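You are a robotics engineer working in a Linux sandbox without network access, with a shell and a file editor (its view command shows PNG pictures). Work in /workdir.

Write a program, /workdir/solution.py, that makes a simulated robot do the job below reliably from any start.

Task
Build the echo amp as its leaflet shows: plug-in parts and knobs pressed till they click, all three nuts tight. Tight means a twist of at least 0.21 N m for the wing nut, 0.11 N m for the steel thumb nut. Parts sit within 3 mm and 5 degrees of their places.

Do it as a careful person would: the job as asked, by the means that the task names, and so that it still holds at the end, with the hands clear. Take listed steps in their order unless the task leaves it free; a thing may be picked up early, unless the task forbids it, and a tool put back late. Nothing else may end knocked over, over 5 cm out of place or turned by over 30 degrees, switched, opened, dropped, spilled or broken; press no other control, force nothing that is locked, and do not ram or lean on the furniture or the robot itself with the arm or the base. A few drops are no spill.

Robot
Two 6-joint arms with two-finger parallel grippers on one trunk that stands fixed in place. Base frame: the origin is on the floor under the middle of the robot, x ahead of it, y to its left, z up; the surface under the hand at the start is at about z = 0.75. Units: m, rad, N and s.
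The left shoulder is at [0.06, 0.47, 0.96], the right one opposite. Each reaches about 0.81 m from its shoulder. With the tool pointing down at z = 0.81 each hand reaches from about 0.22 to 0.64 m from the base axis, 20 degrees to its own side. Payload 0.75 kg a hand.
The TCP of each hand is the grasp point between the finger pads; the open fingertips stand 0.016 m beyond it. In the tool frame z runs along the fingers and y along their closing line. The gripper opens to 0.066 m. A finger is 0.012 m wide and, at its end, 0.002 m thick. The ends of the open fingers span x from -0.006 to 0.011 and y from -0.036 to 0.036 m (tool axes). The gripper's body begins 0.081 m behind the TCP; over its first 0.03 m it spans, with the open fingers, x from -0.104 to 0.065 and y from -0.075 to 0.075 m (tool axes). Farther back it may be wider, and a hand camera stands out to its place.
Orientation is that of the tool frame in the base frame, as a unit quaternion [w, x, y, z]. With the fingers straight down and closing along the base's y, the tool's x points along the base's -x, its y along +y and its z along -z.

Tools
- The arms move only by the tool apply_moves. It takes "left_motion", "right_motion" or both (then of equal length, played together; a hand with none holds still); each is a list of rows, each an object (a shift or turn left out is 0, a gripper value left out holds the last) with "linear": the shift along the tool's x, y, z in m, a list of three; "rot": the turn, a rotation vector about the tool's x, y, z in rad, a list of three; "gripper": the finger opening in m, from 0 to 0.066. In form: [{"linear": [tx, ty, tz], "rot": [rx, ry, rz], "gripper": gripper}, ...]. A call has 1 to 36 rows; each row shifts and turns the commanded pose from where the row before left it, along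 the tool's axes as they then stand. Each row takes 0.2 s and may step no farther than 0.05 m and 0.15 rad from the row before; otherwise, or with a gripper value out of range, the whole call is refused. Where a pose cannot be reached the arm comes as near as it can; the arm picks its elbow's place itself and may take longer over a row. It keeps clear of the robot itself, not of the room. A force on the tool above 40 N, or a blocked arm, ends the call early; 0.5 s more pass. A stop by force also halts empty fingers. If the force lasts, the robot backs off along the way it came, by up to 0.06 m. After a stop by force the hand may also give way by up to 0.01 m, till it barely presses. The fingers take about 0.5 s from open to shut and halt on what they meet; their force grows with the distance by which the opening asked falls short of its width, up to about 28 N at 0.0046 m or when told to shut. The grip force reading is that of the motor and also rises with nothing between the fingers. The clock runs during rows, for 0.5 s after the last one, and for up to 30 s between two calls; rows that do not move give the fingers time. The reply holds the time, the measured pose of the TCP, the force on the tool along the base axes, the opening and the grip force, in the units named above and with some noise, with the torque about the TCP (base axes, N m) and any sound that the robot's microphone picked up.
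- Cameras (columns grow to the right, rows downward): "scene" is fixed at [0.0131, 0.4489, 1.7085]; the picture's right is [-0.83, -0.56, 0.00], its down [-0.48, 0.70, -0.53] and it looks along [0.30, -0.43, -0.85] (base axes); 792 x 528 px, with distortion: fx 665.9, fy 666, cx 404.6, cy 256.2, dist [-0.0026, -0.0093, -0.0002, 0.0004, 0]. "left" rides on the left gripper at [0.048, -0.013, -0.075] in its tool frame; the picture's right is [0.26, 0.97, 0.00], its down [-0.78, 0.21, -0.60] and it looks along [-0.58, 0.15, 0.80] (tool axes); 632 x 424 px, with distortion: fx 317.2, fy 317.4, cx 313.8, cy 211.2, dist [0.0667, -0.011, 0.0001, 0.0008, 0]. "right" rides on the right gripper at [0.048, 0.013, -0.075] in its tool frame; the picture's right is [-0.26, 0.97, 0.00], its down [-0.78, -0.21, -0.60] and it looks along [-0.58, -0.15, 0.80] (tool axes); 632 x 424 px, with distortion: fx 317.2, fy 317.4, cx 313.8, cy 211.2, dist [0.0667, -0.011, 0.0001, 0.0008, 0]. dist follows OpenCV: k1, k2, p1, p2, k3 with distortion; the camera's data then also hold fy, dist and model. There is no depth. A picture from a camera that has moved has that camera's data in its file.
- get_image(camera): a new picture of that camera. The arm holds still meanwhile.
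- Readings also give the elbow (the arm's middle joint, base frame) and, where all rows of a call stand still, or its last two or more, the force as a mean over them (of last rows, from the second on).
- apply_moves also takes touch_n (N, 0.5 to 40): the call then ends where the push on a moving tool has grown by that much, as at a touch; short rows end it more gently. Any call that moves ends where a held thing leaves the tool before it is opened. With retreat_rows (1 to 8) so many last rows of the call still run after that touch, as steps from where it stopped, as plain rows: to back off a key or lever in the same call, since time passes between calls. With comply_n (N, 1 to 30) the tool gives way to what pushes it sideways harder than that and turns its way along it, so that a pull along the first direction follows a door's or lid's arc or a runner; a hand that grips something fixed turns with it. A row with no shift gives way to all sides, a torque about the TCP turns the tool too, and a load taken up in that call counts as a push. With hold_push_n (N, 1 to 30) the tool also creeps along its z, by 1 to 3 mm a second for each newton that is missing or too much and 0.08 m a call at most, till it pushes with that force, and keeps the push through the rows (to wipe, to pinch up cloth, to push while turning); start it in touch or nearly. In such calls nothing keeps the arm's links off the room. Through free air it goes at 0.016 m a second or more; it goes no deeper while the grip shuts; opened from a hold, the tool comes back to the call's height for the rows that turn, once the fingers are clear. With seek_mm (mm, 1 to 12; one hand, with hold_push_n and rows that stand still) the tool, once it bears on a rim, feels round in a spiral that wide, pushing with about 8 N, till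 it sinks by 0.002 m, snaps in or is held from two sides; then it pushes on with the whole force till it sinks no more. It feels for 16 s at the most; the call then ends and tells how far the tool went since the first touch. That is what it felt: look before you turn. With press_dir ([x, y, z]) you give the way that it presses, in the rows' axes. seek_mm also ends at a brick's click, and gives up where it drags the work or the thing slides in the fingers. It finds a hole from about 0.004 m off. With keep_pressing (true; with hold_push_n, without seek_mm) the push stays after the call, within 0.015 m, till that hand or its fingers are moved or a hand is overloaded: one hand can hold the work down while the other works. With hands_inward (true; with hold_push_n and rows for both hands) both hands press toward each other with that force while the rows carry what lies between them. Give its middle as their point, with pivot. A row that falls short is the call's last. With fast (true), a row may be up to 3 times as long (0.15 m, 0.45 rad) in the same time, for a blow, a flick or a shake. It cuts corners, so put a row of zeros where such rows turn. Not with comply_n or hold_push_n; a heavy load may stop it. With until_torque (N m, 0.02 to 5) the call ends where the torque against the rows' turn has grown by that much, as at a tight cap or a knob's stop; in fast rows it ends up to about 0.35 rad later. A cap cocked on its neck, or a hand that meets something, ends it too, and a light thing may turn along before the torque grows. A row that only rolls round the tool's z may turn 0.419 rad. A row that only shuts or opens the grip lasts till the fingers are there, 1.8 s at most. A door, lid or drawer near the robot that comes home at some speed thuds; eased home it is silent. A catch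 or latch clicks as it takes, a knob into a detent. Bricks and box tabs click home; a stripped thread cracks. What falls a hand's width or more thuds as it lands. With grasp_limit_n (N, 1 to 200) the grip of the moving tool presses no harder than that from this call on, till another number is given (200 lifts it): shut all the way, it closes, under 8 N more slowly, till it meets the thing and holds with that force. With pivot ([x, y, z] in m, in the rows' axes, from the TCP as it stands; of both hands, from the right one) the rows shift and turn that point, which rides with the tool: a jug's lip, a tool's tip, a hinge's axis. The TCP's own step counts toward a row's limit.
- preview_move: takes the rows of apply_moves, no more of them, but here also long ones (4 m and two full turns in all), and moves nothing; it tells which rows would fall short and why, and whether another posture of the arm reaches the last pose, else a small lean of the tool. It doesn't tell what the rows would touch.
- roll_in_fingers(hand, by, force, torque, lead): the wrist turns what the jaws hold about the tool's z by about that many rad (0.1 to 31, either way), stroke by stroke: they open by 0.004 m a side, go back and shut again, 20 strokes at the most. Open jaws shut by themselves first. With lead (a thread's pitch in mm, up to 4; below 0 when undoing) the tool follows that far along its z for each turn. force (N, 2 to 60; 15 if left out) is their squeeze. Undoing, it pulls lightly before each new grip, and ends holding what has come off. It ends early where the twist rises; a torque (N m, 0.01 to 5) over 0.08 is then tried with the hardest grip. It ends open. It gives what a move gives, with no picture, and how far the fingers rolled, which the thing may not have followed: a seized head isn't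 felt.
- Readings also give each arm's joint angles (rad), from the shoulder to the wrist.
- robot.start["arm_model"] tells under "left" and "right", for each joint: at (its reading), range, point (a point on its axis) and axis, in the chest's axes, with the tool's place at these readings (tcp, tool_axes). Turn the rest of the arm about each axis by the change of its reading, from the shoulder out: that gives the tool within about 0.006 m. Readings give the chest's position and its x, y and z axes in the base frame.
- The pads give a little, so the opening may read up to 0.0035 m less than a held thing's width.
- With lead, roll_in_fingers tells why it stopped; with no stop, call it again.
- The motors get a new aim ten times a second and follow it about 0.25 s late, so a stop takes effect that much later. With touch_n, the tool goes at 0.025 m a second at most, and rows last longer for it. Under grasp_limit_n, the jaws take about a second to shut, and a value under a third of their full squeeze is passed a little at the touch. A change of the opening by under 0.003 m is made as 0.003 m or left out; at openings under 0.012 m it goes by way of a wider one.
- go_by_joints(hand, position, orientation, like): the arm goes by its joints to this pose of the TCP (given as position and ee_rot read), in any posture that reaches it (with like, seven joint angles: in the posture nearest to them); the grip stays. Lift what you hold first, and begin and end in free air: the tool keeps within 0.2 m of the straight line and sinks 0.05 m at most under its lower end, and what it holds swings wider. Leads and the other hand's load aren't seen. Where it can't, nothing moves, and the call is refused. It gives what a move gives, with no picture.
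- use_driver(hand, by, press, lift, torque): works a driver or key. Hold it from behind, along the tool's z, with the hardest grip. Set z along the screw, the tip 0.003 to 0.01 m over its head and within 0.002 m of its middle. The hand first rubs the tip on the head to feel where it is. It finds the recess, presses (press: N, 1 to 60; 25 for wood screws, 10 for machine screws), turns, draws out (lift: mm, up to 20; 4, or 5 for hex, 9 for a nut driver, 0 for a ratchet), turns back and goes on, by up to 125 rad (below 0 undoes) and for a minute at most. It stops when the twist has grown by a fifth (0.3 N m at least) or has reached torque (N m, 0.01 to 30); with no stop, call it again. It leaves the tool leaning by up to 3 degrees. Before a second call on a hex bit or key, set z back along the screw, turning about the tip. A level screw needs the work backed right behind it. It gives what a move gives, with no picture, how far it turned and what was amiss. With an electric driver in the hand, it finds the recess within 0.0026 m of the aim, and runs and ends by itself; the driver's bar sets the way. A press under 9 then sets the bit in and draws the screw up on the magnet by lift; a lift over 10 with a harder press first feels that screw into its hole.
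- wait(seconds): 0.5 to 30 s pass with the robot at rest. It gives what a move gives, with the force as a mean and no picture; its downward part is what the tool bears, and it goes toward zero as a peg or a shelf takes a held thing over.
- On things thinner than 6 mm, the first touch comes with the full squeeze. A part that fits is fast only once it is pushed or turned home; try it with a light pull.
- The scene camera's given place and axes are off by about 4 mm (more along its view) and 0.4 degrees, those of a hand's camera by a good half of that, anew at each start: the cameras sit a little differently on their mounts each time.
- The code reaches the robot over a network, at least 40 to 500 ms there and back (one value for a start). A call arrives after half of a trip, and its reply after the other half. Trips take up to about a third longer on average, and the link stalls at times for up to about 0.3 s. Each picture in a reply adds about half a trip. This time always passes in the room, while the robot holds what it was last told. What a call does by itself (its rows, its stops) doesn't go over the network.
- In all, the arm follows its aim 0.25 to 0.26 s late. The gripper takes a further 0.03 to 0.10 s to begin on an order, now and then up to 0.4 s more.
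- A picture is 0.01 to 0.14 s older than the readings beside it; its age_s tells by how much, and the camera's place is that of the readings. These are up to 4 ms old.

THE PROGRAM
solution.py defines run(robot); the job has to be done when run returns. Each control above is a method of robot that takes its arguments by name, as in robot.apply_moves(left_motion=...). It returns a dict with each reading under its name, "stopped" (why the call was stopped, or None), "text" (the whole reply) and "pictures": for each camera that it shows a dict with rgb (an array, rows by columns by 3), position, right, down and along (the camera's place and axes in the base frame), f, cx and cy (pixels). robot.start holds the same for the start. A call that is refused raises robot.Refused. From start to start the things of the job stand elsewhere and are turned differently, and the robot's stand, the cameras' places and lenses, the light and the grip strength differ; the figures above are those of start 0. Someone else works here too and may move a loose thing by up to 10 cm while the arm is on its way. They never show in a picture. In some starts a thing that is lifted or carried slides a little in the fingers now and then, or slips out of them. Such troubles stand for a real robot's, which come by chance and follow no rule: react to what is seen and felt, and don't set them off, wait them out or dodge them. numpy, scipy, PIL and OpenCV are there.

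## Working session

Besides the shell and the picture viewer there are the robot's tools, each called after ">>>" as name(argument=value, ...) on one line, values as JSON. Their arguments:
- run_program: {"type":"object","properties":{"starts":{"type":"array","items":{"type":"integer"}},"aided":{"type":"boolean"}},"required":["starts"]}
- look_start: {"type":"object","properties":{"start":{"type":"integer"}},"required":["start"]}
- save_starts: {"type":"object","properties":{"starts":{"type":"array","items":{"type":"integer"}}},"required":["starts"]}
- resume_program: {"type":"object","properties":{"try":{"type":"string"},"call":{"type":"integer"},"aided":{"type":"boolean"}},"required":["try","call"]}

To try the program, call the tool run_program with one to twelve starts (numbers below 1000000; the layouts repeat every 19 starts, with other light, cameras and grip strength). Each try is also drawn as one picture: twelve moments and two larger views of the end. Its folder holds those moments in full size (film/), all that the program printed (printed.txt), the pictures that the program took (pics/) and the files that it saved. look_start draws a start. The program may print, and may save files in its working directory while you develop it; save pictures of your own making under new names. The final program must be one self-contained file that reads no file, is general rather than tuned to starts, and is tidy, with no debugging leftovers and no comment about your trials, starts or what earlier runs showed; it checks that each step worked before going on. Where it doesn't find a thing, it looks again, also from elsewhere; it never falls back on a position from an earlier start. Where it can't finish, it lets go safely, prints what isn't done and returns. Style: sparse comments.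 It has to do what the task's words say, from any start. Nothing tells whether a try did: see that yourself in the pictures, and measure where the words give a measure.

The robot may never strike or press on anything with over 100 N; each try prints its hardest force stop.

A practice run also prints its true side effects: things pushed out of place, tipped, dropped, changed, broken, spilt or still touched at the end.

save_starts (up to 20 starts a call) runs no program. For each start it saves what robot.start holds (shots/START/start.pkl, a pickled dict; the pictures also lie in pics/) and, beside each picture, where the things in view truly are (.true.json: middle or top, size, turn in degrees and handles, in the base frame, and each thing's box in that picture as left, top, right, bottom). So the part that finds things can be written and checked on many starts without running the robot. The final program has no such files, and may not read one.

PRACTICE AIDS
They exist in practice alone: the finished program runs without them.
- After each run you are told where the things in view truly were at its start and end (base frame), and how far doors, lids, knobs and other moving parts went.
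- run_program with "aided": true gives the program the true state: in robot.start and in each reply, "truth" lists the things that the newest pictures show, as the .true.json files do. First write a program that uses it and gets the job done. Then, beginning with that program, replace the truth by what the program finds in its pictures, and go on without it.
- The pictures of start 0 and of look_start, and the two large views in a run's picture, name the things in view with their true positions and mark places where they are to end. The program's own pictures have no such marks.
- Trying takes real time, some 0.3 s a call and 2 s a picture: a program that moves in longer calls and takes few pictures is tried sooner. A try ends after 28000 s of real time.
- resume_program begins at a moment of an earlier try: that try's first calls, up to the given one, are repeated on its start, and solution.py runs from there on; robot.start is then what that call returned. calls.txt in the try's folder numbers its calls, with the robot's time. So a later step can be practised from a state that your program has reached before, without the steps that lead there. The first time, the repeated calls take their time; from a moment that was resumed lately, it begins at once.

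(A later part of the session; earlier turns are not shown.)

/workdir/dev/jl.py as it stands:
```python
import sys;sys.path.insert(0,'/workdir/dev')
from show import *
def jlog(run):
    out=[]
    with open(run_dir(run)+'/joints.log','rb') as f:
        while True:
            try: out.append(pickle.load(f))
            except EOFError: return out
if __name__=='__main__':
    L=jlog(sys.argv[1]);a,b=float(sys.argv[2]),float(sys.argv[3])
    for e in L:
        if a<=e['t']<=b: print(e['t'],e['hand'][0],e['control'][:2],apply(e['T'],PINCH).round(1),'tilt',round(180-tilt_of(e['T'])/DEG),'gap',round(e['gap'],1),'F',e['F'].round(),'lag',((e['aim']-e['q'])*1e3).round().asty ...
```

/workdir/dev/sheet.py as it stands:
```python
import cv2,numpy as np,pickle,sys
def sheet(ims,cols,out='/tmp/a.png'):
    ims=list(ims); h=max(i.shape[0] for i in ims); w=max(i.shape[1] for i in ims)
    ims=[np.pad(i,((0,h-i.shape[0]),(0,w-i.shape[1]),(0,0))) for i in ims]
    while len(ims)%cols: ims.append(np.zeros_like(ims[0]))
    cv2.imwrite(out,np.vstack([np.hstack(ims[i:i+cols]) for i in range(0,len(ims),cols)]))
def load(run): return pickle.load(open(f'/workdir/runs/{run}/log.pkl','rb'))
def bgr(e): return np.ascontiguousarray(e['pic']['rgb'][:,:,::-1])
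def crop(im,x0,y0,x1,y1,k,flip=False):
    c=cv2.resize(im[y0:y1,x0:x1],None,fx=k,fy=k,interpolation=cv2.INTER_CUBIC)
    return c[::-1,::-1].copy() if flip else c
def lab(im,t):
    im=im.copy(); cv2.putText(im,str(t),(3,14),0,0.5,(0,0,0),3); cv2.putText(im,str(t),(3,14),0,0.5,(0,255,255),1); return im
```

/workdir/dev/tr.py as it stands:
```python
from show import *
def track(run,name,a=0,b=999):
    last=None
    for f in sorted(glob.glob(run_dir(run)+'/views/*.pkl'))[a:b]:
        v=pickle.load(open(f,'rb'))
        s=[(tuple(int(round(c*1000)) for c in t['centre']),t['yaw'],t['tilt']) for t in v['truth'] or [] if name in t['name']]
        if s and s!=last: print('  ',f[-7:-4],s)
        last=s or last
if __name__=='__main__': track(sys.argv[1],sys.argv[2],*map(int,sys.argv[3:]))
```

```bash
cd /workdir/dev; python3 show.py 054_start47 C 177 178 180 187; for s in 39 40 41 42 46 53 56; do grep -v 'SAVED s' ../runs/054_start$s/log.txt | awk '/===== 12 /,/===== 14 /' | grep -v '^  v' | cut -c1-110; done
```

```text
===== 12 blue module
PLAN blue module right grip 0 5 tilt 1 at [366. -88. 754.] stop None cost 0.8 0.0s
   enter 0 1 [0.41 6.79] [0.21 1.96] [0. 0. 0.] [ 8.3 14.9 11.1]
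   press 7 [ -4.6 -10.2  16. ] -0.3 
    #831 go t=1055.2  ['heard: snap']
   press 10 [-1.5 -2.6 18.2] -1.0 heard: snap
   seat [ 0.46 -1.02]
   left True [0.22 0.  ]
===== 13 red module
PLAN red module right grip 0 5 tilt 0 at [ 364. -132.  754.] stop None cost 0.1 0.0s
   enter 0 2 [0.71 5.73] [0.58 1.44] [0. 0. 0.] [1.6 1.9 5.2]
   press 7 [ 6.5 12.9 16.2] -0.2 
    #860 go t=1083.7  ['heard: snap']
   press 10 [-2.2 -3.8 16.9] -1.2 heard: snap
   seat [0.66 0.12]
   left True [0.2  0.02]
===== 14 hood
===== 12 blue module
PLAN blue module right grip 0 5 tilt 0 at [301. -89. 754.] stop None cost 0.6 0.0s
   enter 0 1 [0.44 6.29] [0.16 0.67] [0. 0. 0.] [1.  1.8 3.7]
   press 7 [ 3.   6.3 14.9] 0.1 
    #851 go t=1083.7  ['heard: snap']
   press 10 [ 5.6  9.1 18. ] -1.0 heard: snap
   seat [ 0.58 -1.01]
   left True [0.07 0.01]
===== 13 red module
PLAN red module right grip 0 5 tilt 1 at [ 304. -134.  754.] stop None cost 0.0 0.0s
   stuck [1.19 3.35] [-0.9  0.   9.3]
   stuck [1.2  3.21] [-0.1 -1.8 11.2]
   enter 0 1 [0.23 7.24] [1.05 3.04] [0. 0. 0.] [ 3.   4.6 15.5]
   stuck [0.85 3.01] [ 2.1  3.6 11.9]
   stuck [0.8  2.87] [ 1.9  3.8 11.9]
   enter 1 1 [0.19 7.77] [0.61 0.39] [0. 0. 0.] [-4.7 -7.6 12.2]
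    #886 go t=1118.5  ['heard: snap']
   press 7 [ 3.9  5.5 22.2] -0.9 heard: snap
   seat [ 0.85 -0.72]
    #889 go t=1121.4  ['heard: pop']
   left True [0.28 0.03]
===== 14 hood
===== 12 blue module
PLAN blue module right grip 0 5 tilt 0 at [ 391. -186.  754.] stop None cost 0.3 0.0s
   enter 0 0 [0.46 5.53] [0.5  0.68] [0. 0. 0.] [2.  2.2 3.7]
   press 7 [ 8.4 12.6 14.9] -0.4 
    #895 go t=1152.4  ['heard: snap']
   press 10 [-2.9 -4.2 14.8] -1.2 heard: snap
   seat [ 0.19 -0.84]
   left True [0.24 0.02]
===== 13 red module
PLAN red module right grip 0 5 tilt 0 at [ 377. -229.  754.] stop None cost 0.0 0.0s
   enter 0 0 [0.4  6.44] [0.31 1.11] [0. 0. 0.] [-2.9 -3.8  7.6]
   press 7 [ 7.   8.5 16.7] -0.3 
    #922 go t=1179.4  ['heard: snap']
   press 10 [ 4.1  6.6 17.9] -1.4 heard: snap
   seat [ 0.45 -0.09]
   left True [0.23 0.02]
===== 14 hood
===== 12 blue module
PLAN blue module right grip 0 5 tilt 0 at [ 384. -223.  754.] stop None cost 0.0 0.0s
   enter 0 1 [0.22 7.71] [0.72 1.48] [0. 0. 0.] [0.3 2.2 6.4]
    #900 go t=1329.7  ['heard: snap']
   press 7 [ 2.5  4.2 16.7] -0.8 heard: snap
   seat [0.36 0.46]
   left True [0.1  0.01]
===== 13 red module
PLAN red module right grip 0 5 tilt 0 at [ 383. -268.  754.] stop None cost 0.0 0.0s
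   enter 0 1 [0.66 7.47] [0.2  0.65] [0. 0. 0.] [0.6 1.7 7.7]
   press 7 [ 3.5  7.2 15.3] -0.2 
    #925 go t=1359.4  ['heard: snap']
   press 10 [ 3.1  5.6 15.9] -1.3 heard: snap
   seat [ 0.25 -0.63]
   left True [0.21 0.03]
===== 14 hood
===== 12 blue module
PLAN blue module right grip 0 5 tilt 0 at [ 347. -132.  754.] stop None cost 0.0 0.0s
   stuck [0.39 2.64] [0.7 1.4 9.4]
   stuck [0.49 2.57] [ 4.8  7.6 14.5]
    #859 go t=1109.5  ['heard: snap']
   enter 0 1 [0.44 6.76] [ 0.72 -0.58] [0. 0. 0.] [ 1.3  3.2 12.6]
   seat [ 0.7  -0.57]
   left True [0.25 0.02]
===== 13 red module
PLAN red module right grip 0 5 tilt 0 at [ 339. -176.  754.] stop None cost 0.0 0.0s
   enter 0 1 [0.22 7.21] [0.22 0.4 ] [0. 0. 0.] [1.2 1.2 7.2]
   press 7 [ 5.4  8.  16.5] -0.1 
    #885 go t=1135.0  ['heard: snap']
   press 10 [ 4.9  6.5 17.2] -1.0 heard: snap
   seat [ 0.87 -0.8 ]
   left True [0.2  0.02]
===== 14 hood
===== 12 blue module
PLAN blue module right grip 0 5 tilt 0 at [ 362. -263.  754.] stop None cost 0.0 0.0s
   enter 0 0 [0.05 7.1 ] [0.57 0.48] [0. 0. 0.] [0.6 3.1 4.5]
   press 7 [ 4.1  6.  14.2] -0.3 
   press 10 [ 6.2 10.9 17.7] -0.4 
    #1075 go t=1548.4  ['heard: snap']
   press 13 [ 5.2  9.1 19.9] -1.4 heard: snap
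   seat [ 0.43 -2.  ]
   left True [0.12 0.01]
===== 13 red module
PLAN red module right grip 0 5 tilt 1 at [ 351. -308.  754.] stop None cost 0.0 0.0s
   enter 0 2 [0.34 7.4 ] [0.26 0.64] [0. 0. 0.] [1.1 3.1 5.6]
    #1104 go t=1582.1  ['heard: snap']
   press 7 [ 6.1  8.4 13.5] -1.5 heard: snap
   seat [ 0.41 -0.76]
   left True [0.09 0.01]
===== 14 hood
===== 12 blue module
PLAN blue module left grip 1 5 tilt 8 at [381. -37. 754.] stop None cost 1.2 0.0s
   enter 0 1 [0.18 6.82] [0.17 1.02] [0. 0. 0.] [1.6 0.6 3.8]
   press 7 [ 1.4 -1.  14. ] -0.3 
   press 10 [ 5.9 -4.5 17.2] -0.4 
    #1078 go t=1377.8  ['heard: snap']
   press 13 [10.5 -8.5 16.4] -1.5 heard: snap
   seat [ 0.75 -0.77]
   left True [0.13 0.  ]
===== 13 red module
PLAN red module right grip 0 5 tilt 1 at [377. -82. 754.] stop (array([310.,  10., 750.]), 0) cost 3.0 0.2s
PLAN red module left grip 0 5 tilt 0 at [310.  10. 750.] stop None cost 0.0 0.0s
   enter 0 1 [0.72 6.64] [0.66 0.78] [0. 0. 0.] [ 1.1 -1.1  3.5]
   press 7 [ 4.3 -3.2 15. ] -0.4 
    #1127 go t=1436.7  ['heard: snap']
   press 10 [ 3.7 -3.2 14.6] -1.6 heard: snap
   seat [ 0.5  -1.15]
   left True [0.16 0.02]
===== 14 hood
```

View /tmp/a.png

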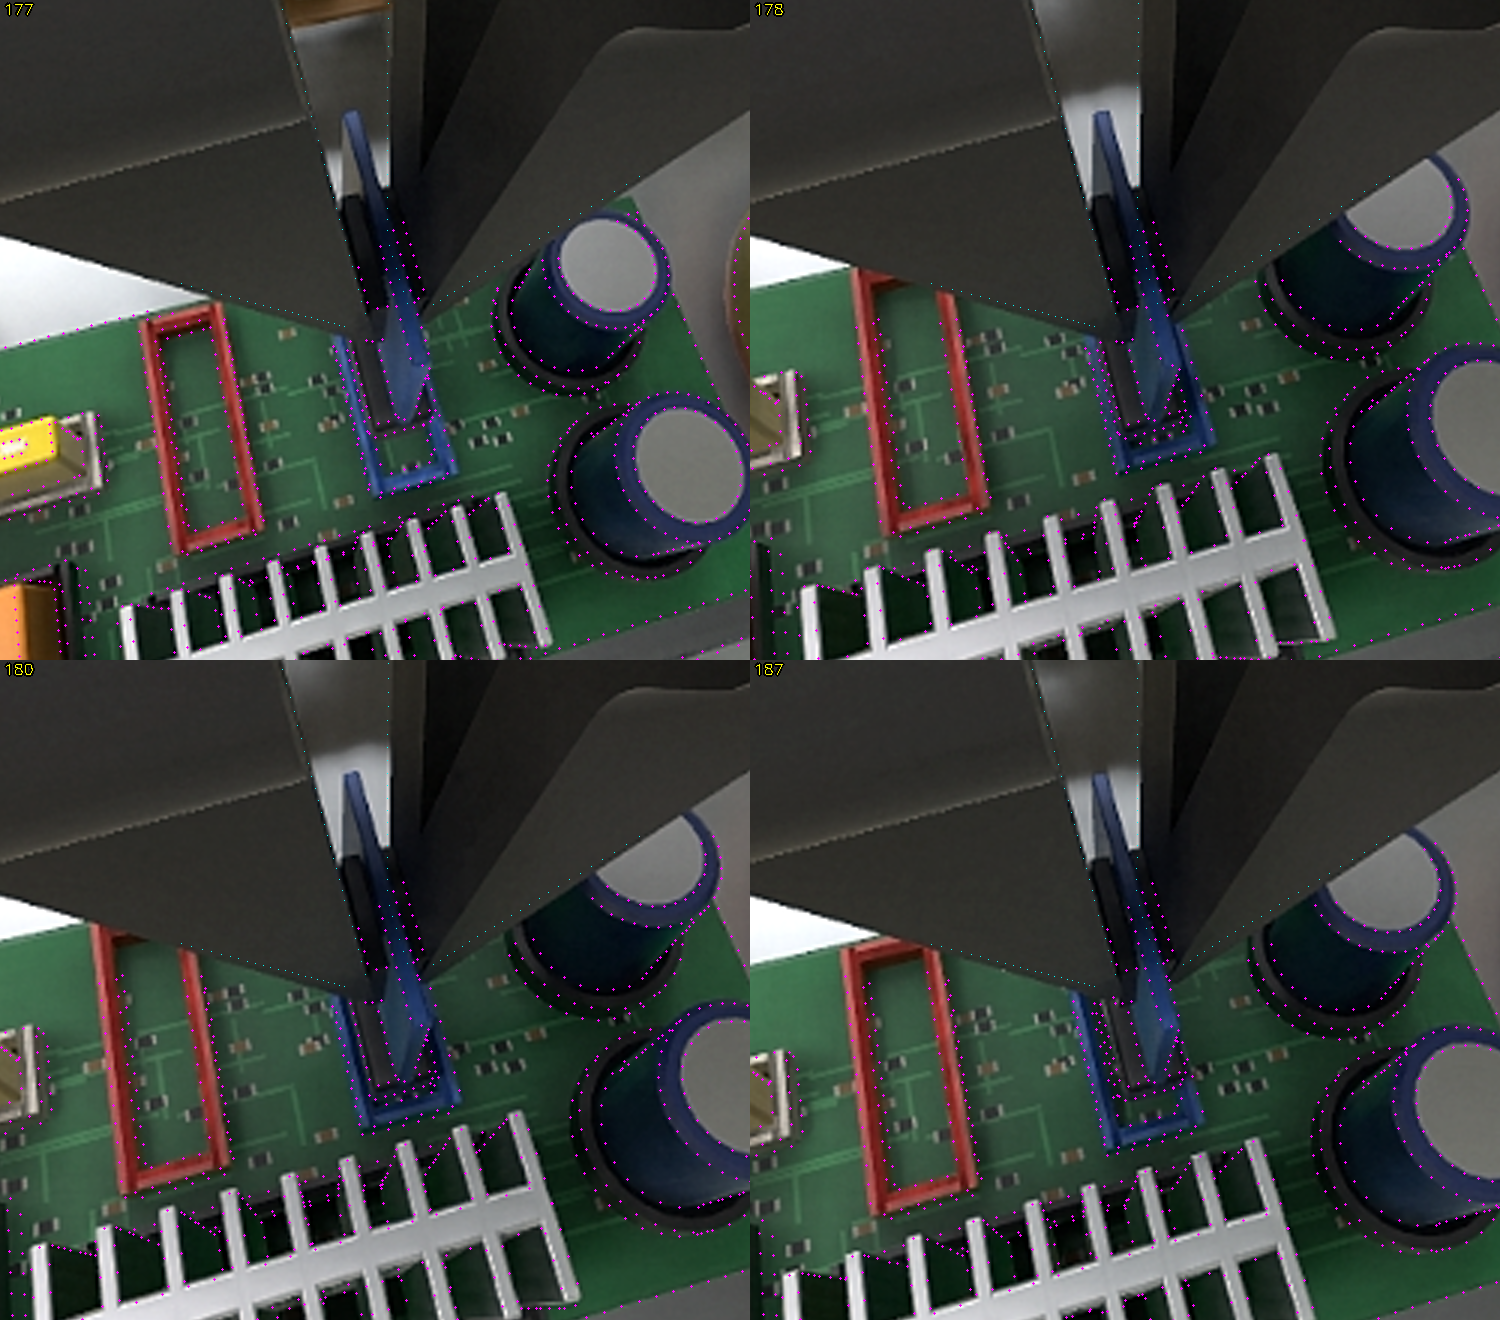

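```bash
cd /workdir/dev; grep -h -o "heard: [a-z ,]*" ../runs/05*/log.txt | sort | uniq -c; grep -B3 -A2 "pop" ../runs/05*/log.txt | cut -c9-190; python3 jl.py 054_start40 1114 1126 | cut -c1-130; grep -v 'SAVED s' ../runs/054_start40/log.txt | awk '/===== 13 /,/===== 15 /' | grep '^  v' | cut -c1-140; python3 tr.py 054_start40 module 0 300 | tail -8
```

```text
      1 heard: pop
    269 heard: snap
      1 heard: thud, thud
054_start40/log.txt-    #886 go t=1118.5  ['heard: snap']
054_start40/log.txt-   press 7 [ 3.9  5.5 22.2] -0.9 heard: snap
054_start40/log.txt-   seat [ 0.85 -0.72]
054_start40/log.txt:    #889 go t=1121.4  ['heard: pop']
054_start40/log.txt-  v148 r|main  0.72/379 0.8 0.4|chass 0.83/129 0.2 0.0|red m 0.84/134 0.3 0.3
054_start40/log.txt-   left True [0.28 0.03]
1114.0 r go [341.5  10.  797.7] tilt 1 gap 4.4 F [1. 1. 4.] lag [-1 -7 -1  6 -4 -7] red module 
1114.9 r go [341.4  10.8 792.9] tilt 1 gap 4.4 F [ 2.  4. 12.] lag [ -1  -4   4   3 -10   3] red module 
1115.8 r go [341.5  10.7 792.8] tilt 1 gap 4.4 F [ 2.  4. 12.] lag [ 1  4  8  1 -6  3] red module 
1116.7 r go [341.1   9.5 790.3] tilt 1 gap 4.4 F [-5. -8. 12.] lag [ 1  7 13  3 -5  0] red module 
1117.5 r go [341.    9.4 790.2] tilt 1 gap 4.4 F [-3. -7. 13.] lag [ 1  9 13  3 -7  0] red module 
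1118.5 r go [341.1   9.1 789.3] tilt 1 gap 4.4 F [ 4.  6. 22.] lag [ 4 26 22  3  3  2] red module 
1119.3 r go [341.3   9.2 789.2] tilt 0 gap 4.4 F [-4. -8. 12.] lag [ 5  7 13 -4 -5  3] red module 
1120.5 r ap [339.8   8.6 783.9] tilt 0 gap 22.1 F [4. 6. 8.] lag [ 3  0  7 -4  2  1]  
1121.4 r go [339.4   9.  817.5] tilt 0 gap 22.6 F [ 1.  3. -6.] lag [  1 -43  -7  -1  -3   0]  
1125.8 r ap [ 328.6 -481.   972.8] tilt 1 gap 22.6 F [ 9. -0.  2.] lag [ -3 -22   4   3  -2  -5]  
  v142 r|red m 0.83/137 1.6 0.4
  v143 r|red m 0.88/158 0.2 0.2
  v144 r|red m 0.75/77 1.0 1.1
  v145 r|main  0.79/408 0.4 0.0|chass 0.72/130 0.3 0.1|red m 0.72/72 0.2 0.1
  v146 r|main  0.75/272 0.2 0.0|chass 0.62/116 0.2 0.1|red m 0.65/66 0.1 0.1
  v147 r|main  0.74/292 0.5 0.0|chass 0.60/113 0.0 0.0|red m 0.72/71 0.1 0.1
  v148 r|main  0.72/379 0.8 0.4|chass 0.83/129 0.2 0.0|red m 0.84/134 0.3 0.3
  v149 l|main  0.77/466 1.9 0.1|chass 0.84/212 0.3 0.1|tone  0.75/281 0.1 0.1
  v150 l|hood 0.97/151 0.5 0.0
  v151 l|hood 0.93/138 0.3 0.0
  v152 l|hood 0.97/83 0.7 0.2
  v153 l|hood 0.95/81 0.0 0.1
  v154 l|hood 0.97/84 0.0 0.0
  v155 l|tone  0.82/36 0.6 0.4|hood 0.98/145 0.9 0.4
   148 [((334, 37, 784), -92.0, 0), ((334, 11, 784), -90.0, 0)]
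   171 [((334, 37, 784), -92.0, 0), ((334, 11, 784), -91.0, 0)]
   174 [((334, 38, 784), -92.0, 0), ((334, 12, 784), -90.0, 0)]
   175 [((334, 38, 784), -91.0, 0), ((334, 12, 784), -90.0, 0)]
   179 [((334, 39, 784), -91.0, 0), ((334, 13, 784), -90.0, 0)]
   201 [((334, 39, 784), -91.0, 0), ((333, 13, 784), -90.0, 0)]
   209 [((334, 39, 784), -91.0, 0), ((334, 13, 784), -90.0, 0)]
   218 [((334, 39, 784), -91.0, 0), ((333, 13, 784), -90.0, 0)]
```

```bash
cd /workdir/dev; wc -l src/*; ls
```

```text
   256 src/p1_geom.py
   269 src/p2_parts.py
   244 src/p3_vision.py
    83 src/p4_filter.py
   237 src/p5_arm.py
   139 src/p6_room.py
   189 src/p7_find.py
   296 src/p8_world.py
   425 src/p9_bench.py
   142 src/pA_job.py
  2280 total
__pycache__
_p.py
around.py
bench.py
build.py
ch_poses.pkl
core.py
crop.py
devkit.py
devmodels.py
e1.py
e10.py
e11.py
e12.py
e13.py
e14.py
e15.py
e16.py
e17.py
e2.py
e3.py
e4.py
e5.py
e6.py
e7.py
e8.py
e9.py
ed.py
fl.sh
jl.py
kin.py
meas.py
mem.py
mon.sh
old
par.json
plot.py
refine.py
s1_0.state
sheet.py
show.py
src
sv.py
t1.py
t10.py
t11.py
t12.py
t13.py
t14.py
t15.py
t16.py
t17.py
t18.py
t19.py
t2.py
t20.py
t21.py
t22.py
t23.py
t24.py
t25.py
t26.py
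t27.py
t3.py
t4.py
t5.py
t6.py
t7.py
t8.py
t9.py
top.py
tr.py
```

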